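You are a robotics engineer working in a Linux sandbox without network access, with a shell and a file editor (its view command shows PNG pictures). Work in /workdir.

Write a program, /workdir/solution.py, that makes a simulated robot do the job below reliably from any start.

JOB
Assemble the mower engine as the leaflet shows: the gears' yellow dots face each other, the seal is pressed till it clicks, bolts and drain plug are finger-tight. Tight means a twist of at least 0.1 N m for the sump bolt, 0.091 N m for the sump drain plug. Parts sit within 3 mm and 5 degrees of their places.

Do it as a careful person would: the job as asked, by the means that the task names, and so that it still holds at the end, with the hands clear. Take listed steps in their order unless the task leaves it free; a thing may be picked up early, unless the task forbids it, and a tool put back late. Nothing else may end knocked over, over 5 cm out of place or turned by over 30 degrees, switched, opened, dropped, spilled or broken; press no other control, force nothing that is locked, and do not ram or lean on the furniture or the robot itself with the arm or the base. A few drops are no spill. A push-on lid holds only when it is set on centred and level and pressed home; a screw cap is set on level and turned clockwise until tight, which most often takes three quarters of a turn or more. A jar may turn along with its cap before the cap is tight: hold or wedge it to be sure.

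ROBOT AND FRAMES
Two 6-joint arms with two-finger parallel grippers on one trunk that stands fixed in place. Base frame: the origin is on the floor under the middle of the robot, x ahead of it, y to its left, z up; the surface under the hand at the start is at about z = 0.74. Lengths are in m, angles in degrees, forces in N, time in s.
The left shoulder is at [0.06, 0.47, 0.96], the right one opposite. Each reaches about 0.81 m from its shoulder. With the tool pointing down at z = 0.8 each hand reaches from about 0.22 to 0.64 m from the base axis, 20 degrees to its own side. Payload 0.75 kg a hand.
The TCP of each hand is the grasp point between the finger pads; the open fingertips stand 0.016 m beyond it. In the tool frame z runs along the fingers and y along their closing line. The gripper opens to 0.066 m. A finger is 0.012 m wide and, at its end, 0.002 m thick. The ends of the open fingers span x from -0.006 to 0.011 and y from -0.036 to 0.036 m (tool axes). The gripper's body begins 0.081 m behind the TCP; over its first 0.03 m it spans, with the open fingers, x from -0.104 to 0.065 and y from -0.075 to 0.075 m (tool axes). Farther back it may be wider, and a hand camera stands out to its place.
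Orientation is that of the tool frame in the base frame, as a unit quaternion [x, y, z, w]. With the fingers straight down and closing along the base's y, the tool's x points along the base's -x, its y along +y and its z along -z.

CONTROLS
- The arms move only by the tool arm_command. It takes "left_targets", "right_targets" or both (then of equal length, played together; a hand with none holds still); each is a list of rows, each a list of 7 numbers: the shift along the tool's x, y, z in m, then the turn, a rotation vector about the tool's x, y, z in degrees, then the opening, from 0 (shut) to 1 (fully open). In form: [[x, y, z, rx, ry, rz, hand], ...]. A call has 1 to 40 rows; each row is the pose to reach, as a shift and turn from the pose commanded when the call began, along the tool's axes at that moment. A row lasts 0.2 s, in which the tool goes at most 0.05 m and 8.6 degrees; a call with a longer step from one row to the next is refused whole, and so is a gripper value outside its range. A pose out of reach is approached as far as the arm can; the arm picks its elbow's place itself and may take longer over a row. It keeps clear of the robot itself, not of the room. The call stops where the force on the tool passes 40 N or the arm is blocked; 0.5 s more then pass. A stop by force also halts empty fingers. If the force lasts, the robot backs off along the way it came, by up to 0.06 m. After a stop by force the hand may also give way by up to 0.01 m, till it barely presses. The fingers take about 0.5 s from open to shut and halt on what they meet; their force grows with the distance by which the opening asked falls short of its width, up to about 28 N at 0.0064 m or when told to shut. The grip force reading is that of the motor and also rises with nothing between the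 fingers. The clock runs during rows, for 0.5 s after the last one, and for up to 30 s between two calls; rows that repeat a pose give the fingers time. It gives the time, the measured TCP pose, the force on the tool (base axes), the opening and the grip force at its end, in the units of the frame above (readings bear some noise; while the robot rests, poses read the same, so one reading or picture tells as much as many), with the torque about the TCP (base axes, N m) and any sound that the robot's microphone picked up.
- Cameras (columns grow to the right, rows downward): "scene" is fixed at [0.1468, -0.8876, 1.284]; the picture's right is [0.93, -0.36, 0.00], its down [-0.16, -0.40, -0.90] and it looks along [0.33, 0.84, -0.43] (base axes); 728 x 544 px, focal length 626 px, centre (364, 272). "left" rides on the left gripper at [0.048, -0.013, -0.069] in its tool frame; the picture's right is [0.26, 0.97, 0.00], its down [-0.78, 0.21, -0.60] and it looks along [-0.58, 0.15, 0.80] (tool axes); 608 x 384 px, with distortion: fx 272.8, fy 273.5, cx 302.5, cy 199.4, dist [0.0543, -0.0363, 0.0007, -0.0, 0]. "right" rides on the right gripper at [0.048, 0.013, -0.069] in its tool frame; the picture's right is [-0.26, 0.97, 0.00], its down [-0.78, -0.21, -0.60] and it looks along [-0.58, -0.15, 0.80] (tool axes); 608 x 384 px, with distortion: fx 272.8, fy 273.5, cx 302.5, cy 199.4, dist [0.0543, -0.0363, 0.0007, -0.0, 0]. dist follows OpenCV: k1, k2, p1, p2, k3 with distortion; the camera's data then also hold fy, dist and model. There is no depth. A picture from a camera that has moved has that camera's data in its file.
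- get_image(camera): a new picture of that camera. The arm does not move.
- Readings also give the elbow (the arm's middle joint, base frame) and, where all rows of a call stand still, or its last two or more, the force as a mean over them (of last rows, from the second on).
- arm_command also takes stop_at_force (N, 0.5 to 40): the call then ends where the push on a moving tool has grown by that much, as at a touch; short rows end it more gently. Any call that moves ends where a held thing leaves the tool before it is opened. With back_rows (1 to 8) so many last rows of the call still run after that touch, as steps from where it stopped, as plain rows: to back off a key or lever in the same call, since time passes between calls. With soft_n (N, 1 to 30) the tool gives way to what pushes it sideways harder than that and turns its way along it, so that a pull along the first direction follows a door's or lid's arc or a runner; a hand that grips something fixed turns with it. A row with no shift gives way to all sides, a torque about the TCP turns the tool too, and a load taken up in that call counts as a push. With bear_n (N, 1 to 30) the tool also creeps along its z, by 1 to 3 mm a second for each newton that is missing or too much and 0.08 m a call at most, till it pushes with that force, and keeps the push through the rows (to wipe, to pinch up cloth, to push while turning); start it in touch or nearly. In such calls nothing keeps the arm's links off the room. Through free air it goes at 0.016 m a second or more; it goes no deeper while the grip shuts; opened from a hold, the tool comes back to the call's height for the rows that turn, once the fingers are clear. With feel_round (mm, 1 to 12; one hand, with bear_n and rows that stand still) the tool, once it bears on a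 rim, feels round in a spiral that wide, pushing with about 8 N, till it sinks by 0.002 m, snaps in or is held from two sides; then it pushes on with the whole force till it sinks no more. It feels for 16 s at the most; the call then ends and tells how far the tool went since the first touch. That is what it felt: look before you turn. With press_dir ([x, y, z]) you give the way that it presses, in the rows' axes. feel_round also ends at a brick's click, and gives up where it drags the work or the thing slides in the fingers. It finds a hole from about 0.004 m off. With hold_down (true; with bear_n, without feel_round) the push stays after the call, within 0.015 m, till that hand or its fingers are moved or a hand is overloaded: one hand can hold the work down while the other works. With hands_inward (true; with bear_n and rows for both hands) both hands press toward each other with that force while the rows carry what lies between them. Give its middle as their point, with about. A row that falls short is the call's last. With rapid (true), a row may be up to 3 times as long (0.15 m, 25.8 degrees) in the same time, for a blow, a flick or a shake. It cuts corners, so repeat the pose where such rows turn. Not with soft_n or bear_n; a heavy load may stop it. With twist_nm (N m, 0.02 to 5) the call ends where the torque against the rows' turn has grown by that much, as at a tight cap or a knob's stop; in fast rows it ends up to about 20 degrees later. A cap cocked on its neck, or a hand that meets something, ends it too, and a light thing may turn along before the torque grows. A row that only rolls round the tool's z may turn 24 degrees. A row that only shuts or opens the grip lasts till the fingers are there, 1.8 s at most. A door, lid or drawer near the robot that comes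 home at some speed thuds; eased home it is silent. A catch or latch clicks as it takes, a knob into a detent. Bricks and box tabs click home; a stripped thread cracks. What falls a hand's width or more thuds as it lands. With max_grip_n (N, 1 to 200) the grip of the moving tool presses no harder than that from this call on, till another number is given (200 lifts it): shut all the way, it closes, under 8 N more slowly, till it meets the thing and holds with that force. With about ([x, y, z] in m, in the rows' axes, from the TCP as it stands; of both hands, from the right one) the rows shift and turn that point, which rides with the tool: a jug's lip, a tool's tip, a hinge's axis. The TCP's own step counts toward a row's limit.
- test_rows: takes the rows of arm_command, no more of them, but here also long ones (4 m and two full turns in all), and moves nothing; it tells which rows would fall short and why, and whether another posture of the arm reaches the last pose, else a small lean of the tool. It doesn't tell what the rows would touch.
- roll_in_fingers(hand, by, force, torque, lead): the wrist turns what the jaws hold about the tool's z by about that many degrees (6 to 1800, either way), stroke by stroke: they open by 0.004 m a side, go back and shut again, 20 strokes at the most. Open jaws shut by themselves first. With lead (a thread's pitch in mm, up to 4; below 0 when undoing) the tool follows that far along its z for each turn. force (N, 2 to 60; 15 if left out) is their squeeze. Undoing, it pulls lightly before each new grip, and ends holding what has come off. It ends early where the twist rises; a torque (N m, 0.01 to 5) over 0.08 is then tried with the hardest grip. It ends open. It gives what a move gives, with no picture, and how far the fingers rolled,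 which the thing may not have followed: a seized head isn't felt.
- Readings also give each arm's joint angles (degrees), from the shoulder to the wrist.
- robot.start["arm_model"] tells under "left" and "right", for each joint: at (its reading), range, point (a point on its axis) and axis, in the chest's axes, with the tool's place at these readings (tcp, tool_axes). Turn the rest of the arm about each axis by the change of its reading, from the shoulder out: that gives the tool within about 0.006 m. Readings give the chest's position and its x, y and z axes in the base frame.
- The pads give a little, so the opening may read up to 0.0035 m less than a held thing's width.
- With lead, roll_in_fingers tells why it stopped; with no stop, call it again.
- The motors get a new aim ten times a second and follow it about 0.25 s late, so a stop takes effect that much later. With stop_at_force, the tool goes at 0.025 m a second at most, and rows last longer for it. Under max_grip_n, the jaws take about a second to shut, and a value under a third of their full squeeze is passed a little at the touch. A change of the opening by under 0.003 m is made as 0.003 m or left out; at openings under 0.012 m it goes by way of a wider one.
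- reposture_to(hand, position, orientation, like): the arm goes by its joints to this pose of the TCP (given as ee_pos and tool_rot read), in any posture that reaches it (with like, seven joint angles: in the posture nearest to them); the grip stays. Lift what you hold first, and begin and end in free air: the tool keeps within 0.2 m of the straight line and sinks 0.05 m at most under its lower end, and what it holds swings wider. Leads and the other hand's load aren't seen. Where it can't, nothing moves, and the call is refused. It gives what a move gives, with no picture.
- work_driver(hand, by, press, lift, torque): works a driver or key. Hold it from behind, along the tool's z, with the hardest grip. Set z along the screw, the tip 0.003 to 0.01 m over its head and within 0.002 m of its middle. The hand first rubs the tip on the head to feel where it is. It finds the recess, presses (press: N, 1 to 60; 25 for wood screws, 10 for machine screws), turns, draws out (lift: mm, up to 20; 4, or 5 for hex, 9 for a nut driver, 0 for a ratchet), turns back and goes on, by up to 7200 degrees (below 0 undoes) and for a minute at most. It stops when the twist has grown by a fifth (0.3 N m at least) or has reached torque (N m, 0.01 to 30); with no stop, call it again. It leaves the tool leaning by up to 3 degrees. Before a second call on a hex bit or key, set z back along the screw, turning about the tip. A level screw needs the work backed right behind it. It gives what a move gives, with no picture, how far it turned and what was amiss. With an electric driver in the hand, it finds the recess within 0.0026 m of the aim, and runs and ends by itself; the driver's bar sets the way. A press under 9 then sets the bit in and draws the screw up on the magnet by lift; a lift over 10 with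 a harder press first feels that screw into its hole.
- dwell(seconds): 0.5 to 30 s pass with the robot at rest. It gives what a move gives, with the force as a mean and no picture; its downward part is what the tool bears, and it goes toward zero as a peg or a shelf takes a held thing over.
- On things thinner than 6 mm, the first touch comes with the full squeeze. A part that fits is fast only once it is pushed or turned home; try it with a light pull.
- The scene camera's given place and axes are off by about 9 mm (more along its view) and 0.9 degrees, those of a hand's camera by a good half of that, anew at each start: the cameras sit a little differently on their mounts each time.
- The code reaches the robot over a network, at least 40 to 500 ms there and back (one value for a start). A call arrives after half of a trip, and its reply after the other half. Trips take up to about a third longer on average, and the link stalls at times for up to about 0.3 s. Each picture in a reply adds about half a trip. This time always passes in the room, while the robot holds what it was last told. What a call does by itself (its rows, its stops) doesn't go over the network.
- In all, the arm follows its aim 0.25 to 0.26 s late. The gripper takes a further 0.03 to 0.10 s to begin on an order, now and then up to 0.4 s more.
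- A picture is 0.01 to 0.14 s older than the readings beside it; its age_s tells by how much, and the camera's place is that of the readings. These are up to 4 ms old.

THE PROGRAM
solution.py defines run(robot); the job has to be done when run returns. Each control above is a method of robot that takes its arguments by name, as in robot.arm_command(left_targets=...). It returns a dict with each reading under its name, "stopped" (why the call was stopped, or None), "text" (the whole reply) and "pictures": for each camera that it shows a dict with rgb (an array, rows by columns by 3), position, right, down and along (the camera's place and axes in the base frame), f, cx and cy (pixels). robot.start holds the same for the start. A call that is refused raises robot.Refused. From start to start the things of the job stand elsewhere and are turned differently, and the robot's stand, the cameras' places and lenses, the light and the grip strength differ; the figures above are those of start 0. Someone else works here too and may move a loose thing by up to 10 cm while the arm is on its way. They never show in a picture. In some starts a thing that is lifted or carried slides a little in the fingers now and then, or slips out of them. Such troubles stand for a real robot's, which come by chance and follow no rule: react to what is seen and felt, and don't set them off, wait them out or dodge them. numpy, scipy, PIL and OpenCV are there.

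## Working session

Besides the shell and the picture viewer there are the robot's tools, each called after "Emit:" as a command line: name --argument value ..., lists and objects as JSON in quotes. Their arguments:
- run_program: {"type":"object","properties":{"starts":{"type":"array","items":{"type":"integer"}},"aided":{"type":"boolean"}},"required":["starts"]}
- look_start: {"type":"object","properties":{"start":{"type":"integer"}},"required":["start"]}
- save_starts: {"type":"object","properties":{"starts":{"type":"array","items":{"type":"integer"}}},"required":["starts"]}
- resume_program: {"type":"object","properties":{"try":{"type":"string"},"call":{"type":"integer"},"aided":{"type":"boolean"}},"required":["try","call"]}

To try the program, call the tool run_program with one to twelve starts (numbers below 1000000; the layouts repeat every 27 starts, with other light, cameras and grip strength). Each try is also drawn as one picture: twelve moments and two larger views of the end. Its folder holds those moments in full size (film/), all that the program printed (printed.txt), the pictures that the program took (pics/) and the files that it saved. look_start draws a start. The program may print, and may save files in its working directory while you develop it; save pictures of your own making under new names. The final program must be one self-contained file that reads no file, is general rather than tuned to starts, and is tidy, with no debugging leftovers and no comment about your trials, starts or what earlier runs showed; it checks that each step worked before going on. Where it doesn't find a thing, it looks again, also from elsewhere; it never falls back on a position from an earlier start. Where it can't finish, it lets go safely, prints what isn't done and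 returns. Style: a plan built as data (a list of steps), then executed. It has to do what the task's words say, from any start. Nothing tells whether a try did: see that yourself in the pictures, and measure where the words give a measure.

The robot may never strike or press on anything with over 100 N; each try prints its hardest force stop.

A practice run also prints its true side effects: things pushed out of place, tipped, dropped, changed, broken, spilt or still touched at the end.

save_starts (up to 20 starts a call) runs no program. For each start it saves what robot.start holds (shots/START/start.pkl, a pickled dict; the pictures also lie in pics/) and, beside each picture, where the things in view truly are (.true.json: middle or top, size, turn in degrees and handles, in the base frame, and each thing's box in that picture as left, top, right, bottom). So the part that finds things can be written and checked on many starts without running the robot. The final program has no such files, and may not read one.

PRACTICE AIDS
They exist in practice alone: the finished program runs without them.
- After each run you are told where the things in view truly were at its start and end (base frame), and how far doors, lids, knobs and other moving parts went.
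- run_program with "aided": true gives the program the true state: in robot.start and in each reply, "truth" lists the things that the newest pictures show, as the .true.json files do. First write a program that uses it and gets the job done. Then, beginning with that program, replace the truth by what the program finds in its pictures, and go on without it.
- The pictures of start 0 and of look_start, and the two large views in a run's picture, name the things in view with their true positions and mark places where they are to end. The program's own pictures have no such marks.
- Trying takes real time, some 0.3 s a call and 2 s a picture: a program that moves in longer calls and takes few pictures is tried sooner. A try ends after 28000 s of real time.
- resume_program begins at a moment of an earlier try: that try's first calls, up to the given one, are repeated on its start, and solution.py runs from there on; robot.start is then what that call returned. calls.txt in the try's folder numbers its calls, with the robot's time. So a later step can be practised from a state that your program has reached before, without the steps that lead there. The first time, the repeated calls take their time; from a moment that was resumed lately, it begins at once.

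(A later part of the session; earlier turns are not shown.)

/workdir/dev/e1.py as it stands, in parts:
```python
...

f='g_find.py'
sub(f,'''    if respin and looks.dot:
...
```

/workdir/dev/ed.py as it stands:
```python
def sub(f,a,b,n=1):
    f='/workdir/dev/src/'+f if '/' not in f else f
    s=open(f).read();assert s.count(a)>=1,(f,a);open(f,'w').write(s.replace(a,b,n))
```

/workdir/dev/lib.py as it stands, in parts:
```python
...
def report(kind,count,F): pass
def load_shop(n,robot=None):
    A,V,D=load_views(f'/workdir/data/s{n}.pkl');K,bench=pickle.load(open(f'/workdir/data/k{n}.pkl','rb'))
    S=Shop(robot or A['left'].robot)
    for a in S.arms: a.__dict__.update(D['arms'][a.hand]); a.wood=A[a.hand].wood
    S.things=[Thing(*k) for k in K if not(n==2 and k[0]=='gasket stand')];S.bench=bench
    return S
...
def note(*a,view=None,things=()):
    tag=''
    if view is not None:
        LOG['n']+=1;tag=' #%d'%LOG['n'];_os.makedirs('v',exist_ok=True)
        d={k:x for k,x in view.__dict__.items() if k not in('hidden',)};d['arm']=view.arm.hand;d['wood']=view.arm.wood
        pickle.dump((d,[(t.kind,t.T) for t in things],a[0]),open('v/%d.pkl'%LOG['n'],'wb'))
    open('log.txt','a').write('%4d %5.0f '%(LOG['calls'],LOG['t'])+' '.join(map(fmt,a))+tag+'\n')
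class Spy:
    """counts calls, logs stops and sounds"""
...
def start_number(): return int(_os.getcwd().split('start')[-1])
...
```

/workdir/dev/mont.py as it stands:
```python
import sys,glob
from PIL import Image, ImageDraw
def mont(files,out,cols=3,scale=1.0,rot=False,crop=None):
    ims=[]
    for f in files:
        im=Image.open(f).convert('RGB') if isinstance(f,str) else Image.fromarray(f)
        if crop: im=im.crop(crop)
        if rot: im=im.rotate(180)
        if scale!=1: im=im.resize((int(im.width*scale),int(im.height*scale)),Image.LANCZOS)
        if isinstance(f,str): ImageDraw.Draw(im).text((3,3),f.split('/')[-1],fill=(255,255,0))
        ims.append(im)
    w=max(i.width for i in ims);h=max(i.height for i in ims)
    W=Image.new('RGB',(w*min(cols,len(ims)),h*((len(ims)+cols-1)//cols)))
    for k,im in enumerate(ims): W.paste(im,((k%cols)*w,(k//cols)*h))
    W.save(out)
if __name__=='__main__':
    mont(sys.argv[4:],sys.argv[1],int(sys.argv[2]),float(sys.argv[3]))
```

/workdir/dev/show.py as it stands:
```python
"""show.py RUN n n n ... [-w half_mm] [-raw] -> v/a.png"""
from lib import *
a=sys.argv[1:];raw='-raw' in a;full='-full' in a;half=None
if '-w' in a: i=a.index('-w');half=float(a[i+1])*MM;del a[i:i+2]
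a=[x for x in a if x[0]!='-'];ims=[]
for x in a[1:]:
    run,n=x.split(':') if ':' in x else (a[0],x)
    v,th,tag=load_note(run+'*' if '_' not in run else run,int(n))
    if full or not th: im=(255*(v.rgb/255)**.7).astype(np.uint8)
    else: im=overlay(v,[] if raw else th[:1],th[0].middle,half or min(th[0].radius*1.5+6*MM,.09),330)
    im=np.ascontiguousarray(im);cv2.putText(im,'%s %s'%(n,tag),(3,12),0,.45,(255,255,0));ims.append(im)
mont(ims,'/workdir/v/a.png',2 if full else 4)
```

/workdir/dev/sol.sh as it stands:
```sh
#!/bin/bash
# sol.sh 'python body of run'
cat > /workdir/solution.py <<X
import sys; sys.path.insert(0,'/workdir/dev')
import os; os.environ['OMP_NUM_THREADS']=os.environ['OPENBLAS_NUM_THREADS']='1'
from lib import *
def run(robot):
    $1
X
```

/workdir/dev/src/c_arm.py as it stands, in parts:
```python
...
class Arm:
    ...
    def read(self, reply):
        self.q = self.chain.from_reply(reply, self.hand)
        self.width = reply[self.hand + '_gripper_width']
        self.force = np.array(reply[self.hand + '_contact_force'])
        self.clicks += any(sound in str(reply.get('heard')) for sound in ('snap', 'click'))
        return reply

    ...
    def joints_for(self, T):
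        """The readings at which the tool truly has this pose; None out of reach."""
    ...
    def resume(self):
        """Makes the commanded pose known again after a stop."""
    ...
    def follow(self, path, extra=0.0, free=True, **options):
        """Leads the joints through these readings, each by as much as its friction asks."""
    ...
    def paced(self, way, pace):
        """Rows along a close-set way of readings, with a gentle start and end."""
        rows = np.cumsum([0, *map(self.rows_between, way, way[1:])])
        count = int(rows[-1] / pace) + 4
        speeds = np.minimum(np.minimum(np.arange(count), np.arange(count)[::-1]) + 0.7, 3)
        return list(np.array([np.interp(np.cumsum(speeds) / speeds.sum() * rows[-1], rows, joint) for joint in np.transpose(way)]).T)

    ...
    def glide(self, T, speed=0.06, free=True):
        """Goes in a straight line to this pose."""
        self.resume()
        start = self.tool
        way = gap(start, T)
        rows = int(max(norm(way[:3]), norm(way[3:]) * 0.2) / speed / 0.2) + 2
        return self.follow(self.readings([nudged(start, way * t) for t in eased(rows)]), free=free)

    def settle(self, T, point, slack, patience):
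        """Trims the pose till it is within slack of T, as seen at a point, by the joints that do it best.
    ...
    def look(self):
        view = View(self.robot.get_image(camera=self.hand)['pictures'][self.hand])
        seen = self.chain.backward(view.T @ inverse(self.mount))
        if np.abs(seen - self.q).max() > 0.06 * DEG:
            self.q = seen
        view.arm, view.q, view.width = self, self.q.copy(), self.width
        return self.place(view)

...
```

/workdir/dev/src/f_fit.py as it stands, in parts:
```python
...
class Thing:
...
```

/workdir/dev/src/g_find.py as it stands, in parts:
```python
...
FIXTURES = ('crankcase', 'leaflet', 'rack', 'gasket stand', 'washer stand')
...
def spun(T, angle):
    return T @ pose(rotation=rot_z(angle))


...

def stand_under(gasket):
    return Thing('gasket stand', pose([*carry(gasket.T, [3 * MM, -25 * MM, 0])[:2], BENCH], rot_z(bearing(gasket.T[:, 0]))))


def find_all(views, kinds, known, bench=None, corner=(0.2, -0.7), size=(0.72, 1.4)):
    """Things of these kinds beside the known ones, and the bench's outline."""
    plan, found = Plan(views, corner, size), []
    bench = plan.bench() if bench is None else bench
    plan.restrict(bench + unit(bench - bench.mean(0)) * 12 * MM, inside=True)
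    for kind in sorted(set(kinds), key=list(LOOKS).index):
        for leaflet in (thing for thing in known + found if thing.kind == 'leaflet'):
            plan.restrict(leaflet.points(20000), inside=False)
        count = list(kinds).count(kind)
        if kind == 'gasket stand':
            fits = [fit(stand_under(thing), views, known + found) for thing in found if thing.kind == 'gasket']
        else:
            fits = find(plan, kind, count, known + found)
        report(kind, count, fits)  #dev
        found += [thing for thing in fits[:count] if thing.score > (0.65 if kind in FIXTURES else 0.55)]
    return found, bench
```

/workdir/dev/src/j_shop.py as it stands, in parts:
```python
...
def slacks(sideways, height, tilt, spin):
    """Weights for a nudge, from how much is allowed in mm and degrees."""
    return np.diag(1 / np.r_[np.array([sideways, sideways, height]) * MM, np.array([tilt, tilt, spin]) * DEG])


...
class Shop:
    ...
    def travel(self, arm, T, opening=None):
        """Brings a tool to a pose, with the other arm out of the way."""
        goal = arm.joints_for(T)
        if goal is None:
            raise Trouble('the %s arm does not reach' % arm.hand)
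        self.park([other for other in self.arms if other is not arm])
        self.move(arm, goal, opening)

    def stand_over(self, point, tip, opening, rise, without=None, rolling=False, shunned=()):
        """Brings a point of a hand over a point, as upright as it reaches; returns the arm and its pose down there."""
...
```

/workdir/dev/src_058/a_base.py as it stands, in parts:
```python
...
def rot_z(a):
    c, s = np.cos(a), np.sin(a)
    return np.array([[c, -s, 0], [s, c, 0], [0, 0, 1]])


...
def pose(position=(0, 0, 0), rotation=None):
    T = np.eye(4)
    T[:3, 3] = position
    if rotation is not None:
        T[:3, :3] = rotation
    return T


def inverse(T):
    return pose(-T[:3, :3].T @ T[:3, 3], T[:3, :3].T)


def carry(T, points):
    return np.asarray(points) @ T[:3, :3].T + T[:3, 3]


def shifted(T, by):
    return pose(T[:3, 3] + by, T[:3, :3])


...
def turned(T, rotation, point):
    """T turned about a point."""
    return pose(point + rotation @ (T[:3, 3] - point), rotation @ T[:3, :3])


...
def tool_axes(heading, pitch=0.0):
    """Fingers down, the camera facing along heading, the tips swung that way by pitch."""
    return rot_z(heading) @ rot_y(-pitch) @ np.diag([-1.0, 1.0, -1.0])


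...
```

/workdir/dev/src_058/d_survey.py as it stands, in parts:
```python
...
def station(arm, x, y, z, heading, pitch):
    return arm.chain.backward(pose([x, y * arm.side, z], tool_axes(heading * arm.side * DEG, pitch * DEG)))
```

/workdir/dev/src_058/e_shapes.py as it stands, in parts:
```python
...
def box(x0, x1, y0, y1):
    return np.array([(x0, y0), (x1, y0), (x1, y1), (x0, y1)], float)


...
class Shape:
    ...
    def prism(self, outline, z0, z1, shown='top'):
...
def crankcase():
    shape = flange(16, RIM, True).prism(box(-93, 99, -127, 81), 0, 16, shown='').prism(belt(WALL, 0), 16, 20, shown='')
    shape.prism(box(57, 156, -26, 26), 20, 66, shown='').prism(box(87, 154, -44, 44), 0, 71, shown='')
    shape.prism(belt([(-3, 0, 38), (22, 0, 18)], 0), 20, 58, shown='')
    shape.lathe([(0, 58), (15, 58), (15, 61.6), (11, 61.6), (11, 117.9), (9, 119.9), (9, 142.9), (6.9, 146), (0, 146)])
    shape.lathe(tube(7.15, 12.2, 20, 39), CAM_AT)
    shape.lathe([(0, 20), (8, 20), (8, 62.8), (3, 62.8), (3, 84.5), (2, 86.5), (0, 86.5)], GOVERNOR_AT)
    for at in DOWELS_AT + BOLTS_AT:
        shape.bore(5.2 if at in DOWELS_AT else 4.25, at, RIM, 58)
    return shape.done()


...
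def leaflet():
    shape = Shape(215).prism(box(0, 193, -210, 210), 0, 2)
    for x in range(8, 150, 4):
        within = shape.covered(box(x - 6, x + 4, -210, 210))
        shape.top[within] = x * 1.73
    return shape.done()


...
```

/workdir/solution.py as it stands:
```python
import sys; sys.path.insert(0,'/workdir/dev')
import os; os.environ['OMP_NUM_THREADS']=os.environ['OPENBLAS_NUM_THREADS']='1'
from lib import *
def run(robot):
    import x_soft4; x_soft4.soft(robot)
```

```bash
cd /workdir/dev; cat > x_probe.py <<'X'
from lib import *
def probe(robot):
    n=start_number();S=load_shop(n,Spy(robot));S.surveys=1
    for a in S.arms: a.resume(); a.follow(a.paced(np.linspace(a.q,station(a,*PARK),20),1.)+[station(a,*PARK)])
    E=[t for t in S.things if t.kind=='crankcase'][0]
    pts=[(120,40),(120,33),(120,26),(120,0),(92,40),(150,40)] if n==51 else [(150,0),(157,0),(163,0),(70,33),(120,-40),(150,-33)]
    for x,y in pts:
        try:
            p=carry(E.T,np.array([x,y,90])*MM)
            a,tool=S.stand_over(p,TIP,0.0,0.0)
            a.settle(tool,p,slacks(1,2,1,3),4)
            z0=a.tool[2,3]
            for k in range(1,17):
                a.glide(shifted(tool,-UP*5*MM*k),0.03,free=False)
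                if a.tool[2,3]>tool[2,3]-5*MM*k+4*MM: break
            note('probe',(x,y),a.hand,float(np.arccos(-tool[2,2])/DEG),carry(inverse(E.T),carry(a.tool,TIP))/MM,a.force,view=a.look(),things=[E])
            a.glide(tool)
        except Trouble as e: note('T',e)
    for heading,at in ((-90,(120,150,60)),(-60,(100,150,60))):
        a=S.arms[0];T=pose(carry(E.T,np.array(at)*MM),tool_axes(heading*DEG,50*DEG)@rot_z(np.pi))
        for flip in (0,np.pi):
            if a.joints_for(spun(T,flip)) is not None:
                S.travel(a,spun(T,flip),OPEN);note('side',view=a.look(),things=[E])
X
./sol.sh "import x_probe; x_probe.probe(robot)"
```

```text
(no output)
```

Emit:
run_program --starts '[51,43]' --aided true

```text
start 51: the program ran to its end; ended at 105 s after 65 calls; force stops 0; side effects: none; picture: runs/059_start51/film.png
truly, at the start (base frame, m): timing gear middle [0.624, 0.161, 0.747], turned 30.0 degrees; camshaft middle [0.527, -0.12, 0.783], turned -40.0 degrees; governor gear middle [0.324, -0.039, 0.749], turned 173.0 degrees; governor sleeve middle [0.324, 0.222, 0.749], turned -37.0 degrees; thrust washer middle [0.399, 0.062, 0.753], turned -132.0 degrees; ball bearing middle [0.403, 0.057, 0.746], turned -90.0 degrees; dowel pin middle [0.566, 0.161, 0.75], turned 132.0 degrees; dowel pin middle [0.461, 0.047, 0.75], turned -120.0 degrees; sump gasket middle [0.393, 0.54, 0.755], turned -92.0 degrees; sump cover middle [0.574, 0.437, 0.76], turned -88.0 degrees; drive pulley middle [0.615, 0.043, 0.751], turned -3.0 degrees; oil seal middle [0.316, 0.369, 0.744], turned -109.0 degrees; sump drain plug middle [0.611, -0.046, 0.75], turned 88.0 degrees; sump bolt middle [0.31, -0.129, 0.746], turned 180.0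 degrees; sump bolt middle [0.381, -0.079, 0.746], turned -166.0 degrees; sump bolt middle [0.626, -0.148, 0.747], turned 30.0 degrees
truly, at the end (base frame, m): timing gear middle [0.624, 0.161, 0.747], turned 30.0 degrees; camshaft middle [0.527, -0.12, 0.783], turned -40.0 degrees; governor gear middle [0.324, -0.039, 0.749], turned 173.0 degrees; governor sleeve middle [0.324, 0.222, 0.749], turned -37.0 degrees; thrust washer middle [0.399, 0.062, 0.753], turned -132.0 degrees; ball bearing middle [0.403, 0.057, 0.746], turned -90.0 degrees; dowel pin middle [0.566, 0.161, 0.75], turned 132.0 degrees; dowel pin middle [0.461, 0.047, 0.75], turned -120.0 degrees; sump gasket middle [0.393, 0.54, 0.755], turned -92.0 degrees; sump cover middle [0.574, 0.437, 0.76], turned -88.0 degrees; drive pulley middle [0.615, 0.043, 0.751], turned -3.0 degrees; oil seal middle [0.316, 0.369, 0.744], turned -109.0 degrees; sump drain plug middle [0.611, -0.046, 0.75], turned 88.0 degrees; sump bolt middle [0.31, -0.129, 0.746], turned 180.0 degrees; sump bolt middle [0.381, -0.079, 0.746], turned -166.0 degrees; sump bolt middle [0.626, -0.148, 0.747], turned 30.0 degrees

start 43: the program ran to its end; ended at 113 s after 71 calls; force stops 0; side effects: none; picture: runs/059_start43/film.png
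truly, at the start (base frame, m): timing gear middle [0.362, -0.029, 0.747], turned -113.0 degrees; camshaft middle [0.477, -0.22, 0.783], turned -40.0 degrees; governor gear middle [0.548, 0.049, 0.749], turned -18.0 degrees; governor sleeve middle [0.304, 0.008, 0.749], turned -176.0 degrees; thrust washer middle [0.278, -0.04, 0.741], turned 5.0 degrees; ball bearing middle [0.272, -0.111, 0.746], turned -4.0 degrees; dowel pin middle [0.399, -0.159, 0.75], turned -112.0 degrees; dowel pin middle [0.347, -0.281, 0.75], turned -114.0 degrees; sump gasket middle [0.357, 0.464, 0.755], turned -104.0 degrees; sump cover middle [0.579, 0.443, 0.76], turned 17.0 degrees; drive pulley middle [0.316, -0.212, 0.751], turned -150.0 degrees; oil seal middle [0.476, 0.038, 0.744], turned -161.0 degrees; sump drain plug middle [0.289, 0.136, 0.75], turned -58.0 degrees; sump bolt middle [0.361, -0.1, 0.746], turned -148.0 degrees; sump bolt middle [0.462, 0.305, 0.747], turned -17.0 degrees; sump bolt middle [0.422, -0.012, 0.747], turned -116.0 degrees
truly, at the end (base frame, m): timing gear middle [0.362, -0.029, 0.747], turned -113.0 degrees; camshaft middle [0.477, -0.22, 0.783], turned -40.0 degrees; governor gear middle [0.548, 0.049, 0.749], turned -18.0 degrees; governor sleeve middle [0.304, 0.008, 0.749], turned -176.0 degrees; thrust washer middle [0.278, -0.04, 0.741], turned 5.0 degrees; ball bearing middle [0.272, -0.111, 0.746], turned -4.0 degrees; dowel pin middle [0.399, -0.159, 0.75], turned -112.0 degrees; dowel pin middle [0.347, -0.281, 0.75], turned -114.0 degrees; sump gasket middle [0.357, 0.464, 0.755], turned -104.0 degrees; sump cover middle [0.579, 0.443, 0.76], turned 17.0 degrees; drive pulley middle [0.316, -0.212, 0.751], turned -150.0 degrees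; sump drain plug middle [0.289, 0.136, 0.75], turned -58.0 degrees; sump bolt middle [0.361, -0.1, 0.746], turned -148.0 degrees; sump bolt middle [0.462, 0.305, 0.747], turned -17.0 degrees; sump bolt middle [0.564, -0.097, 0.747], turned 163.0 degrees; gasket rest middle [0.357, 0.46, 0.747], turned -104.0 degrees
```

```bash
cd /workdir/dev; grep -h 'probe\|side\| T ' ../runs/059_start51/log.txt ../runs/059_start43/log.txt; python show.py 059_start51 2 7 8 9 -raw -full 2>&1 | tail -2
```

```text
  12    19 probe (120 40) left 0.00 [119.4 40.2 71.2] [-12.7 3.0 9.6] #1
  22    30 probe (120 33) left 0.00 [119.7 32.2 70.9] [-1.8 1.2 13.7] #2
  30    40 probe (120 26) left 0.00 [120.8 26.2 71.1] [-3.8 1.6 9.5] #3
  38    50 probe (120 0) left 0.00 [121.3 -0.3 71.0] [2.3 -0.4 15.0] #4
  47    61 probe (92 40) left 0.00 [92.2 39.9 70.7] [-2.3 1.0 15.9] #5
  55    72 probe (150 40) left 0.00 [150.3 39.3 71.0] [0.6 0.4 12.8] #6
  59    80 side #7
  61    88 side #8
  63    96 side #9
  65   105 side #10
  14    21 probe (150 0) left 0.00 [150.4 0.5 71.1] [1.9 -0.1 13.5] #1
  23    33 probe (157 0) left 0.00 [157.0 0.4 71.0] [-7.1 4.9 8.7] #2
  32    44 probe (163 0) left 0.00 [163.2 -0.3 66.0] [1.0 -0.4 13.5] #3
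  42    55 probe (70 33) left 0.00 [70.2 33.6 65.7] [-3.2 2.7 18.0] #4
  51    68 probe (120 -40) left 0.00 [119.7 -40.9 71.2] [-4.4 3.7 11.5] #5
  61    80 probe (150 -33) left 0.00 [151.4 -34.2 71.1] [-7.0 4.9 6.7] #6
  65    89 side #7
  67    98 side #8
  69   106 side #9
  71   112 side #10
```

```bash
cd /workdir/dev; python show.py 059_start51 7 9 -w 140 2>&1 | tail -2; OMP_NUM_THREADS=1 python showlay.py 44 42 47 14 2>&1 | tail -2; ls -t ../v/*.png | head -3; cat showlay.py
```

```text
../v/a.png
../v/f14.png
../v/f0.png
from lib import *
ims=[]
for n in map(int,sys.argv[1:]):
    S=load_shop(n);H=Relief(S.things).maps[...,0];H=np.where(H>0,H-BENCH,0)
    im=np.full(H.shape+(3,),255,np.uint8);im[H>0]=cv2.applyColorMap(np.uint8(np.clip(H/.09,0,1)*255),cv2.COLORMAP_TURBO)[...,::-1][H>0]
    c=lambda p:tuple(int(x) for x in ((p[1]+.8)*1000,(p[0]-.1)*1000))
    for y in(.47,-.47):
        for r in(600,660,720): cv2.circle(im,c((.06,y)),r,(0,160,0) if y>0 else (160,0,160),1)
    cv2.polylines(im,[np.int32([c(p) for p in S.bench])],True,(0,0,0),1)
    im=np.ascontiguousarray(im[200:780,480:1280][::-1,::-1]);im=cv2.resize(im,None,fx=.55,fy=.55,interpolation=cv2.INTER_AREA)
    for t in S.loose:
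        u=c(t.middle);cv2.putText(im,t.kind[:3],(int((1280-u[0])*.55)+7,int((780-u[1])*.55)),0,.33,(0,0,0))
    cv2.putText(im,'L%d'%(n%27),(3,14),0,.5,(255,0,0));ims.append(im)
mont(ims,'/workdir/v/a.png',3)
```

View /workdir/v/a.png

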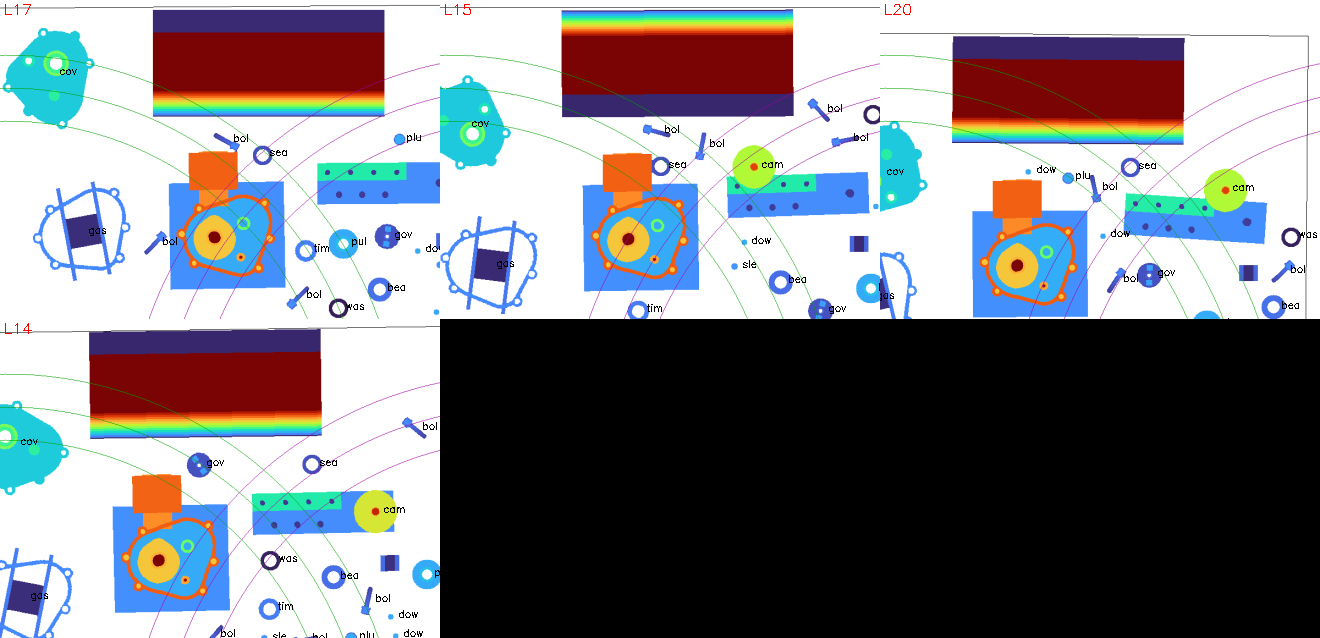

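```bash
cd /workdir/dev; cat t_grip.py; python - <<'X'
from ed import sub
sub('e_shapes.py',"shape.prism(box(57, 156, -26, 26), 20, 66, shown='')","shape.prism(box(57, 159, -31, 31), 20, 66, shown='')")
sub('g_find.py',"""def stand_under(gasket):""","""def facing_robot(leaflet):
    \"\"\"The leaflet is found by its foot, which looks the same from behind.\"\"\"
    return leaflet if leaflet.T[0, 0] > 0 else leaflet.at(turned(leaflet.T, rot_z(np.pi), leaflet.middle))


def stand_under(gasket):""")
sub('g_find.py',"""        report(kind, count, fits)  #dev
        found += [thing for thing in fits[:count] if thing.score > (0.65 if kind in FIXTURES else 0.55)]""",
"""        report(kind, count, fits)  #dev
        found += [facing_robot(thing) if kind == 'leaflet' else thing
                  for thing in fits[:count] if thing.score > (0.65 if kind in FIXTURES else 0.55)]""")
s=open('lib.py').read()
s=s.replace("S.things=[Thing(*k) for k in K if not(n==2 and k[0]=='gasket stand')];S.bench=bench","S.things=[facing_robot(Thing(*k)) if k[0]=='leaflet' else Thing(*k) for k in K if not(n==2 and k[0]=='gasket stand')];S.bench=bench")
open('lib.py','w').write(s)
X
sed -n 1,45p src/f_fit.py
```

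```text
from lib import *
for n in map(int,sys.argv[1:]):
    S=load_shop(n);t=time.time();todo=list(S.things);out=[]
    for st in PLAN:
        c=[k for k in todo if k.kind==st.kind]
        if not c: continue
        _,th,RT=cheapest([(RT.best_pick(DETOUR).cost,th,RT) for th in c for RT in [Routes(S,st,th)]]);todo.remove(th);o=st.kind[:4]+' '
        for k in range(3):
            det=DETOUR*(1+3*k);P=RT.best_pick(det)
            if not np.isfinite(P.cost): o+='FAIL(%.2f,%.2f)'%tuple(th.middle[:2]);break
            o+='%s%.0f%s/%.0f'%(P.arm.hand[0],np.arccos(-(th.T@P.grip)[2,2])/DEG,'(%d,%d)'%(P.hold.floor,P.hold.askew) if P.hold.cost else '',P.cost)
            g=squared(P.grip,P.hold);c0=RT.seating(P.arm,g,P.hold)[0]
            if c0<RT.least+det: break
            c1,T=RT.stopover(P.arm,g,P.hold)
            if c0<c1+det: o+='!';break
            if not np.isfinite(c1): o+='NOSPOT';break
            th.T=T;o+='>'
        out.append(o+' '*int(P.cost>7));th.T=S.place_of(st,st.seat)
    print(n,' '.join(x.strip() for x in out if '>' in x or 'FAIL' in x or 'NOSP' in x or x[-1]==' '),'t%.0f'%(time.time()-t))


# ---------------------------------------------------------------------------- fitting shapes to pictures

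class Thing:
    def __init__(self, kind, T, score=0.0):
        self.kind, self.shape, self.T, self.score = kind, SHAPES[kind], T, score

    def at(self, T):
        return Thing(self.kind, T)

    def points(self, count=300):
        return carry(self.T, self.shape.cloud[::(len(self.shape.cloud) // count) | 1])

    def holds(self, points):
        return self.shape.holds(carry(inverse(self.T), points) / MM)

    def surrounds(self, point):
        """Whether a point lies in the middle of a small thing or in a bore."""
        if self.radius > 70 * MM:
            return self.kind != 'rack' and self.holds(point + np.c_[circle(7 * MM, count=8), np.zeros(8)]).sum() > 4
        half = np.maximum((self.shape.high - self.shape.low) * [0.35, 0.35, 0.5], [7 * MM, 7 * MM, 0])
        return (np.abs((point - self.middle) @ self.T[:3, :3]) < half).all()

    @property
    def middle(self):
        return carry(self.T, (self.shape.low + self.shape.high) / 2)

    @property
    def radius(self):
        return norm(self.shape.high - self.shape.low) / 2

    def blocks(self, points, eye):
        back = inverse(self.T)
        return self.shape.blocks(carry(back, points), carry(back, eye))


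def visible(points, view, others):
    seen = view.sees(view.project(points), 4) & ((points - view.eye) @ view.T[:3, 2] > 0.02)
    if seen.any():
        middle = points[seen].mean(0)
        way, spread = middle - view.eye, norm(points[seen] - middle).max()
        for other in others:
            nearest = view.eye + way * np.clip((other.middle - view.eye) @ way / (way @ way), 0, 1)
            if seen.any() and norm(nearest - other.middle) < other.radius + spread:
```

```bash
cd /workdir/dev; export OMP_NUM_THREADS=1; (python t_grip.py 45 48 50 52 > /tmp/a.txt &  python t_grip.py 28 30 32 33 > /tmp/b.txt; wait); cat /tmp/a.txt /tmp/b.txt
```

```text
45 timi r0/3>l0/0 wash r0/3>l0/0 dowe r20/6>l0/1 bolt r42/8 bolt r32/8 bolt r3/10>l33/7 bolt r40(19,0)/19>r41/6 seal r0/3>l0/0 pull r0/3>l0/0 t19
48 cams r40/12 wash r7/3>l0/0 bear r0/3>l0/0 bolt r32/8 bolt r11(19,0)/12>r42/6 bolt r28/15>l43/8 bolt r50(1,0)/38>r31/7 seal r0/3>l0/0 pull r0/3>l0/0 t22
50 cove l30/13>l20/4 bolt r43/7 bolt r9/11>r32/7 bolt r22(13,-18)/16>l42/7 bolt r20(19,0)/22>r32/7 t16
52 gask l30/9! cove l40/27>l35/11 bolt r33/8 bolt r8/11>l43/6 bolt r4/11>r33/7 t10
28 cams r0/4>l20/1 bear r0/3>l0/0 bolt l34/12 bolt r33(19,0)/15>r41/6 bolt l16(19,-50)/23>l42/7 bolt r53/21 plug r20/3>l0/0 pull r0/3>l0/0 t30
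30 cams r20/8>r20/3 dowe r0/4>l0/1 bolt l43/8 bolt r33/8 bolt r34/9 bolt r33/9 t11
32 dowe r0/4>l0/1 cove l30/14>l20/4 bolt r41/7 bolt r33/9 bolt l42/7 bolt r3/10>r32/7 plug r7/8! t15
33 cams r30/10>r20/4 dowe r0/4>l0/1 dowe r30/8>r0/1 bolt r4/10>r42/6 bolt r3/11>l34/7 bolt r32/12 t14
```

```bash
cd /workdir/dev; rm -rf src_060; cp -r src src_060; ./sol.sh "drive(robot)"
```

```text
(no output)
```

Emit:
run_program --starts '[45,48,50,52,28,30,32,33]' --aided true

```text
start 45: the program ran to its end; ended at 2600 s after 1447 calls; force stops 1, the hardest at 40 N; side effects: none; picture: runs/060_start45/film.png
truly, at the start (base frame, m): timing gear middle [0.438, -0.105, 0.747], turned -134.0 degrees; camshaft middle [0.582, -0.364, 0.778], turned 162.0 degrees; governor gear middle [0.309, -0.058, 0.749], turned 162.0 degrees; governor sleeve middle [0.414, -0.241, 0.749], turned -97.0 degrees; thrust washer middle [0.323, -0.233, 0.741], turned 135.0 degrees; ball bearing middle [0.307, 0.057, 0.746], turned 84.0 degrees; dowel pin middle [0.619, -0.181, 0.75], turned 16.0 degrees; dowel pin middle [0.602, -0.111, 0.75], turned -156.0 degrees; sump gasket middle [0.418, 0.305, 0.755], turned -98.0 degrees; sump cover middle [0.637, 0.349, 0.76], turned 151.0 degrees; drive pulley middle [0.337, -0.32, 0.751], turned 58.0 degrees; oil seal middle [0.359, -0.148, 0.744], turned 18.0 degrees; sump drain plug middle [0.424, -0.181, 0.75], turned -86.0 degrees; sump bolt middle [0.729, -0.269, 0.746], turned -133.0 degrees; sump bolt middle [0.303, -0.401, 0.746], turned 168.0 degrees; sump bolt middle [0.371, -0.394, 0.747], turned 134.0 degrees
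truly, at the end (base frame, m): sump gasket middle [0.447, 0.065, 0.813], turned -90.0 degrees; sump cover middle [0.447, 0.065, 0.834], turned -90.0 degrees; drive pulley middle [0.445, 0.085, 0.871], turned -57.0 degrees; sump drain plug middle [0.399, 0.065, 0.846], turned 9.0 degrees; sump bolt middle [0.389, 0.005, 0.825], turned 156.0 degrees; sump bolt middle [0.497, 0.113, 0.825], turned 121.0 degrees; sump bolt middle [0.398, 0.122, 0.825], turned -112.0 degrees; sump bolt middle [0.507, -0.007, 0.825], turned -151.0 degrees; washer rest middle [0.435, -0.335, 0.746], turned -90.0 degrees; gasket rest middle [0.419, 0.301, 0.747], turned -98.0 degrees
Trouble: the bolt does not go in.

start 48: the program ran to its end; ended at 4001 s after 1783 calls; force stops 1, the hardest at 40 N; side effects: none; picture: runs/060_start48/film.png
truly, at the start (base frame, m): timing gear middle [0.326, 0.133, 0.747], turned -81.0 degrees; camshaft middle [0.608, -0.072, 0.778], turned -93.0 degrees; governor gear middle [0.355, -0.25, 0.749], turned 85.0 degrees; governor sleeve middle [0.457, -0.137, 0.749], turned -143.0 degrees; thrust washer middle [0.429, -0.199, 0.753], turned -149.0 degrees; ball bearing middle [0.423, -0.182, 0.746], turned -91.0 degrees; dowel pin middle [0.31, 0.055, 0.75], turned -141.0 degrees; dowel pin middle [0.299, -0.205, 0.75], turned -10.0 degrees; sump gasket middle [0.403, 0.326, 0.755], turned -119.0 degrees; sump cover middle [0.713, 0.369, 0.76], turned -49.0 degrees; drive pulley middle [0.368, -0.344, 0.751], turned 118.0 degrees; oil seal middle [0.354, -0.153, 0.744], turned 87.0 degrees; sump drain plug middle [0.664, -0.335, 0.75], turned 164.0 degrees; sump bolt middle [0.578, 0.016, 0.747], turned -134.0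 degrees; sump bolt middle [0.491, -0.07, 0.746], turned -85.0 degrees; sump bolt middle [0.601, -0.169, 0.747], turned -123.0 degrees
truly, at the end (base frame, m): sump gasket middle [0.447, 0.065, 0.813], turned -90.0 degrees; sump cover middle [0.447, 0.064, 0.834], turned -90.0 degrees; drive pulley middle [0.445, 0.085, 0.871], turned 13.0 degrees; oil seal middle [0.445, 0.085, 0.853], turned 70.0 degrees; sump drain plug middle [0.399, 0.065, 0.846], turned -46.0 degrees; sump bolt middle [0.578, 0.016, 0.747], turned -134.0 degrees; sump bolt middle [0.507, -0.007, 0.825], turned -135.0 degrees; sump bolt middle [0.497, 0.113, 0.825], turned 74.0 degrees; sump bolt middle [0.398, 0.122, 0.825], turned -115.0 degrees; gasket rest middle [0.402, 0.321, 0.747], turned -119.0 degrees; washer rest middle [0.435, -0.335, 0.746], turned -90.0 degrees
Trouble: the bearing is not where it was.
Trouble: no hand can bring the bolt to its place.
Trouble: no hand can bring the bolt to its place.
Trouble: the right arm is held up.
Trouble: no hand can bring the bolt to its place.
Trouble: no hand can bring the bolt to its place.
Trouble: no hand can bring the bolt to its place.
failed 13 bolt the bolt could not be fitted

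start 50: the program ran to its end; ended at 2588 s after 1441 calls; force stops 0; side effects: none; picture: runs/060_start50/film.png
truly, at the start (base frame, m): timing gear middle [0.272, -0.09, 0.747], turned -15.0 degrees; camshaft middle [0.477, -0.47, 0.783], turned -40.0 degrees; governor gear middle [0.292, -0.501, 0.749], turned 76.0 degrees; governor sleeve middle [0.571, -0.349, 0.749], turned -157.0 degrees; thrust washer middle [0.279, -0.436, 0.741], turned -63.0 degrees; ball bearing middle [0.379, -0.546, 0.746], turned 10.0 degrees; dowel pin middle [0.573, -0.206, 0.75], turned 107.0 degrees; dowel pin middle [0.563, -0.295, 0.75], turned -83.0 degrees; sump gasket middle [0.408, 0.134, 0.755], turned -88.0 degrees; sump cover middle [0.61, 0.227, 0.76], turned -175.0 degrees; drive pulley middle [0.365, -0.363, 0.751], turned 29.0 degrees; oil seal middle [0.562, -0.246, 0.744], turned -90.0 degrees; sump drain plug middle [0.361, -0.213, 0.75], turned 142.0 degrees; sump bolt middle [0.507, -0.13, 0.746], turned 40.0 degrees; sump bolt middle [0.662, -0.42, 0.747], turned 144.0 degrees; sump bolt middle [0.275, -0.326, 0.747], turned -32.0 degrees
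truly, at the end (base frame, m): sump gasket middle [0.397, -0.085, 0.813], turned -90.0 degrees; sump cover middle [0.397, -0.085, 0.834], turned -90.0 degrees; drive pulley middle [0.395, -0.065, 0.871], turned 69.0 degrees; sump drain plug middle [0.349, -0.085, 0.846], turned -3.0 degrees; sump bolt middle [0.339, -0.145, 0.825], turned -150.0 degrees; sump bolt middle [0.447, -0.037, 0.825], turned -160.0 degrees; sump bolt middle [0.457, -0.156, 0.825], turned -101.0 degrees; sump bolt middle [0.349, -0.028, 0.825], turned -112.0 degrees; washer rest middle [0.385, -0.485, 0.746], turned -90.0 degrees; bolt rack middle [0.477, -0.375, 0.756], turned -90.0 degrees
Trouble: the bearing is not where it was.
Trouble: the bolt is not where it was.
Trouble: the bolt is not in the fingers.
Trouble: the bolt is not in the fingers.

start 52: the program ran to its end; ended at 2731 s after 1209 calls; force stops 0; side effects: none; picture: runs/060_start52/film.png
truly, at the start (base frame, m): timing gear middle [0.325, -0.293, 0.747], turned -128.0 degrees; camshaft middle [0.623, -0.592, 0.778], turned -3.0 degrees; governor gear middle [0.371, -0.577, 0.749], turned -101.0 degrees; governor sleeve middle [0.3, -0.145, 0.749], turned 148.0 degrees; thrust washer middle [0.397, -0.336, 0.741], turned -47.0 degrees; ball bearing middle [0.308, -0.052, 0.746], turned 20.0 degrees; dowel pin middle [0.297, -0.381, 0.75], turned -100.0 degrees; dowel pin middle [0.591, -0.355, 0.75], turned 145.0 degrees; sump gasket middle [0.436, 0.102, 0.755], turned -68.0 degrees; sump cover middle [0.684, 0.167, 0.76], turned 147.0 degrees; drive pulley middle [0.34, -0.482, 0.751], turned 123.0 degrees; oil seal middle [0.519, -0.6, 0.744], turned 164.0 degrees; sump drain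 plug middle [0.557, -0.225, 0.75], turned -18.0 degrees; sump bolt middle [0.655, -0.499, 0.746], turned -18.0 degrees; sump bolt middle [0.404, -0.401, 0.746], turned 145.0 degrees; sump bolt middle [0.481, -0.281, 0.747], turned -14.0 degrees
truly, at the end (base frame, m): governor gear middle [0.409, -0.163, 0.812], turned -74.0 degrees; sump gasket middle [0.447, -0.137, 0.813], turned -90.0 degrees; sump cover middle [0.447, -0.136, 0.834], turned -90.0 degrees; drive pulley middle [0.445, -0.115, 0.871], turned -132.0 degrees; oil seal middle [0.445, -0.115, 0.853], turned -165.0 degrees; sump drain plug middle [0.399, -0.135, 0.846], turned -63.0 degrees; sump bolt middle [0.389, -0.195, 0.825], turned -110.0 degrees; sump bolt middle [0.399, -0.078, 0.825], turned -129.0 degrees; washer rest middle [0.435, -0.535, 0.746], turned -90.0 degrees; bolt rack middle [0.527, -0.425, 0.756], turned -90.0 degrees
Trouble: the bolt is not in the fingers.

start 28: the program ran to its end; ended at 2844 s after 1669 calls; force stops 0; side effects: none; picture: runs/060_start28/film.png
truly, at the start (base frame, m): timing gear middle [0.268, -0.02, 0.747], turned 146.0 degrees; camshaft middle [0.479, -0.296, 0.783], turned -35.0 degrees; governor gear middle [0.266, -0.188, 0.749], turned 84.0 degrees; governor sleeve middle [0.324, -0.109, 0.749], turned 46.0 degrees; thrust washer middle [0.394, -0.019, 0.741], turned 170.0 degrees; ball bearing middle [0.285, -0.326, 0.746], turned -164.0 degrees; dowel pin middle [0.655, -0.212, 0.75], turned -88.0 degrees; dowel pin middle [0.268, 0.037, 0.75], turned -26.0 degrees; sump gasket middle [0.347, 0.395, 0.755], turned -71.0 degrees; sump cover middle [0.592, 0.433, 0.76], turned 168.0 degrees; drive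 pulley middle [0.366, -0.357, 0.751], turned -158.0 degrees; oil seal middle [0.258, 0.113, 0.744], turned -28.0 degrees; sump drain plug middle [0.483, -0.041, 0.75], turned -172.0 degrees; sump bolt middle [0.537, -0.011, 0.747], turned -143.0 degrees; sump bolt middle [0.502, 0.209, 0.747], turned -70.0 degrees; sump bolt middle [0.552, 0.061, 0.747], turned 61.0 degrees
truly, at the end (base frame, m): sump gasket middle [0.397, 0.116, 0.813], turned -90.0 degrees; sump cover middle [0.397, 0.115, 0.834], turned -90.0 degrees; drive pulley middle [0.395, 0.135, 0.871], turned 73.0 degrees; sump drain plug middle [0.349, 0.115, 0.846], turned 157.0 degrees; sump bolt middle [0.457, 0.044, 0.825], turned -164.0 degrees; sump bolt middle [0.348, 0.172, 0.825], turned 138.0 degrees; sump bolt middle [0.339, 0.055, 0.825], turned -126.0 degrees; sump bolt middle [0.582, 0.125, 0.746], turned -111.0 degrees; gasket rest middle [0.349, 0.391, 0.747], turned -71.0 degrees; washer rest middle [0.385, -0.285, 0.746], turned -90.0 degrees
Trouble: the bolt does not show in its place.
Trouble: the bolt is not where it was.
Trouble: the bolt is not where it was.
Trouble: the bolt is not where it was.
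Trouble: the bolt is not where it was.
Trouble: the bolt is not where it was.
Trouble: the bolt is not where it was.
failed 12 bolt the bolt could not be fitted
Trouble: the seal is not in the fingers.

start 30: the program ran to its end; ended at 2621 s after 1343 calls; force stops 1, the hardest at 42 N; side effects: none; picture: runs/060_start30/film.png
truly, at the start (base frame, m): timing gear middle [0.431, -0.2, 0.747], turned -153.0 degrees; camshaft middle [0.643, -0.378, 0.778], turned 62.0 degrees; governor gear middle [0.609, -0.122, 0.749], turned 91.0 degrees; governor sleeve middle [0.516, -0.434, 0.749], turned 118.0 degrees; thrust washer middle [0.43, -0.125, 0.741], turned -10.0 degrees; ball bearing middle [0.534, 0.173, 0.746], turned -38.0 degrees; dowel pin middle [0.559, -0.444, 0.75], turned 126.0 degrees; dowel pin middle [0.401, -0.267, 0.75], turned -92.0 degrees; sump gasket middle [0.377, 0.305, 0.755], turned -84.0 degrees; sump cover middle [0.664, 0.33, 0.76], turned -114.0 degrees; drive pulley middle [0.327, -0.439, 0.751], turned 175.0 degrees; oil seal middle [0.317, -0.353, 0.744], turned -114.0 degrees; sump drain plug middle [0.337, -0.234, 0.75], turned 18.0 degrees; sump bolt middle [0.427, -0.329, 0.746], turned -43.0 degrees; sump bolt middle [0.452, 0.155, 0.746], turned -86.0 degrees; sump bolt middle [0.357, -0.162, 0.747], turned -169.0 degrees
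truly, at the end (base frame, m): sump gasket middle [0.447, 0.015, 0.813], turned -90.0 degrees; sump cover middle [0.447, 0.015, 0.834], turned -90.0 degrees; drive pulley middle [0.445, 0.035, 0.871], turned 16.0 degrees; oil seal middle [0.445, 0.035, 0.853], turned 82.0 degrees; sump drain plug middle [0.399, 0.015, 0.846], turned 136.0 degrees; sump bolt middle [0.507, -0.057, 0.825], turned -152.0 degrees; sump bolt middle [0.399, 0.072, 0.825], turned 54.0 degrees; sump bolt middle [0.497, 0.063, 0.825], turned -124.0 degrees; sump bolt middle [0.389, -0.045, 0.825], turned -111.0 degrees; washer rest middle [0.435, -0.385, 0.746], turned -90.0 degrees; gasket rest middle [0.378, 0.3, 0.747], turned -84.0 degrees; bolt rack middle [0.527, -0.275, 0.756], turned -90.0 degrees

start 32: the program ran to its end; ended at 3529 s after 1764 calls; force stops 12, the hardest at 46 N; side effects: none; picture: runs/060_start32/film.png
truly, at the start (base frame, m): timing gear middle [0.601, -0.142, 0.747], turned 157.0 degrees; camshaft middle [0.554, -0.473, 0.778], turned -76.0 degrees; governor gear middle [0.366, -0.385, 0.749], turned 124.0 degrees; governor sleeve middle [0.312, -0.197, 0.749], turned 48.0 degrees; thrust washer middle [0.361, -0.204, 0.741], turned -53.0 degrees; ball bearing middle [0.326, -0.277, 0.746], turned -65.0 degrees; dowel pin middle [0.531, -0.162, 0.75], turned -13.0 degrees; dowel pin middle [0.451, -0.397, 0.754], turned 94.0 degrees; sump gasket middle [0.414, 0.235, 0.755], turned -125.0 degrees; sump cover middle [0.678, 0.283, 0.76], turned 149.0 degrees; drive pulley middle [0.453, -0.511, 0.751], turned -22.0 degrees; oil seal middle [0.674, -0.373, 0.744], turned 150.0 degrees; sump drain plug middle [0.654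, -0.406, 0.75], turned 56.0 degrees; sump bolt middle [0.345, -0.137, 0.746], turned 154.0 degrees; sump bolt middle [0.316, 0.055, 0.747], turned -68.0 degrees; sump bolt middle [0.442, -0.22, 0.747], turned -92.0 degrees
truly, at the end (base frame, m): sump gasket middle [0.448, -0.035, 0.813], turned -90.0 degrees; sump cover middle [0.447, -0.035, 0.834], turned -90.0 degrees; drive pulley middle [0.445, -0.015, 0.871], turned 42.0 degrees; oil seal middle [0.445, -0.015, 0.854], turned -171.0 degrees; sump drain plug middle [0.399, -0.035, 0.846], turned -148.0 degrees; sump bolt middle [0.398, 0.022, 0.825], turned -120.0 degrees; sump bolt middle [0.497, 0.013, 0.825], turned 61.0 degrees; sump bolt middle [0.389, -0.095, 0.825], turned -134.0 degrees; sump bolt middle [0.507, -0.106, 0.825], turned -172.0 degrees; washer rest middle [0.448, -0.396, 0.746], turned -84.0 degrees; bolt rack middle [0.527, -0.325, 0.756], turned -90.0 degrees; gasket rest middle [0.413, 0.231, 0.747], turned -125.0 degrees
Trouble: the left arm cannot lift its load.
Trouble: the plug is not where it was.
Trouble: the seal does not go home.
Trouble: the seal does not go home.
Trouble: the seal does not go home.
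Trouble: the seal does not go home.
Trouble: the seal does not go home.
Trouble: the seal does not go home.
failed 15 seal the seal could not be fitted

start 33: the program ran to its end; ended at 2948 s after 1524 calls; force stops 3, the hardest at 40 N; side effects: none; picture: runs/060_start33/film.png
truly, at the start (base frame, m): timing gear middle [0.278, -0.077, 0.747], turned 128.0 degrees; camshaft middle [0.482, -0.058, 0.778], turned 109.0 degrees; governor gear middle [0.384, -0.101, 0.749], turned -48.0 degrees; governor sleeve middle [0.339, -0.381, 0.749], turned 82.0 degrees; thrust washer middle [0.352, -0.274, 0.741], turned 156.0 degrees; ball bearing middle [0.264, 0.163, 0.746], turned -12.0 degrees; dowel pin middle [0.531, -0.411, 0.75], turned -6.0 degrees; dowel pin middle [0.573, -0.027, 0.75], turned 175.0 degrees; sump gasket middle [0.377, 0.357, 0.755], turned -62.0 degrees; sump cover middle [0.604, 0.337, 0.76], turned -173.0 degrees; drive pulley middle [0.29, -0.349, 0.751], turned 88.0 degrees; oil seal middle [0.703, -0.325, 0.744], turned 109.0 degrees; sump drain plug middle [0.48, -0.41, 0.75], turned 68.0 degrees; sump bolt middle [0.359, -0.421, 0.746], turned -147.0 degrees; sump bolt middle [0.485, -0.364, 0.746], turned -140.0 degrees; sump bolt middle [0.263, -0.151, 0.747], turned -120.0 degrees
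truly, at the end (base frame, m): sump gasket middle [0.397, 0.064, 0.813], turned -90.0 degrees; sump cover middle [0.397, 0.065, 0.834], turned -90.0 degrees; drive pulley middle [0.395, 0.085, 0.871], turned -81.0 degrees; oil seal middle [0.395, 0.085, 0.853], turned 150.0 degrees; sump drain plug middle [0.349, 0.065, 0.846], turned -93.0 degrees; sump bolt middle [0.348, 0.122, 0.825], turned 91.0 degrees; sump bolt middle [0.339, 0.005, 0.825], turned -125.0 degrees; sump bolt middle [0.457, -0.007, 0.825], turned -98.0 degrees; sump bolt middle [0.447, 0.113, 0.825], turned 135.0 degrees; gasket rest middle [0.38, 0.354, 0.747], turned -62.0 degrees; washer rest middle [0.385, -0.335, 0.746], turned -90.0 degrees; bolt rack middle [0.477, -0.225, 0.756], turned -90.0 degrees
Trouble: the seal is not in the fingers.
Trouble: the seal is not in the fingers.
Trouble: the seal is not in the fingers.
Trouble: the seal is not in the fingers.
```

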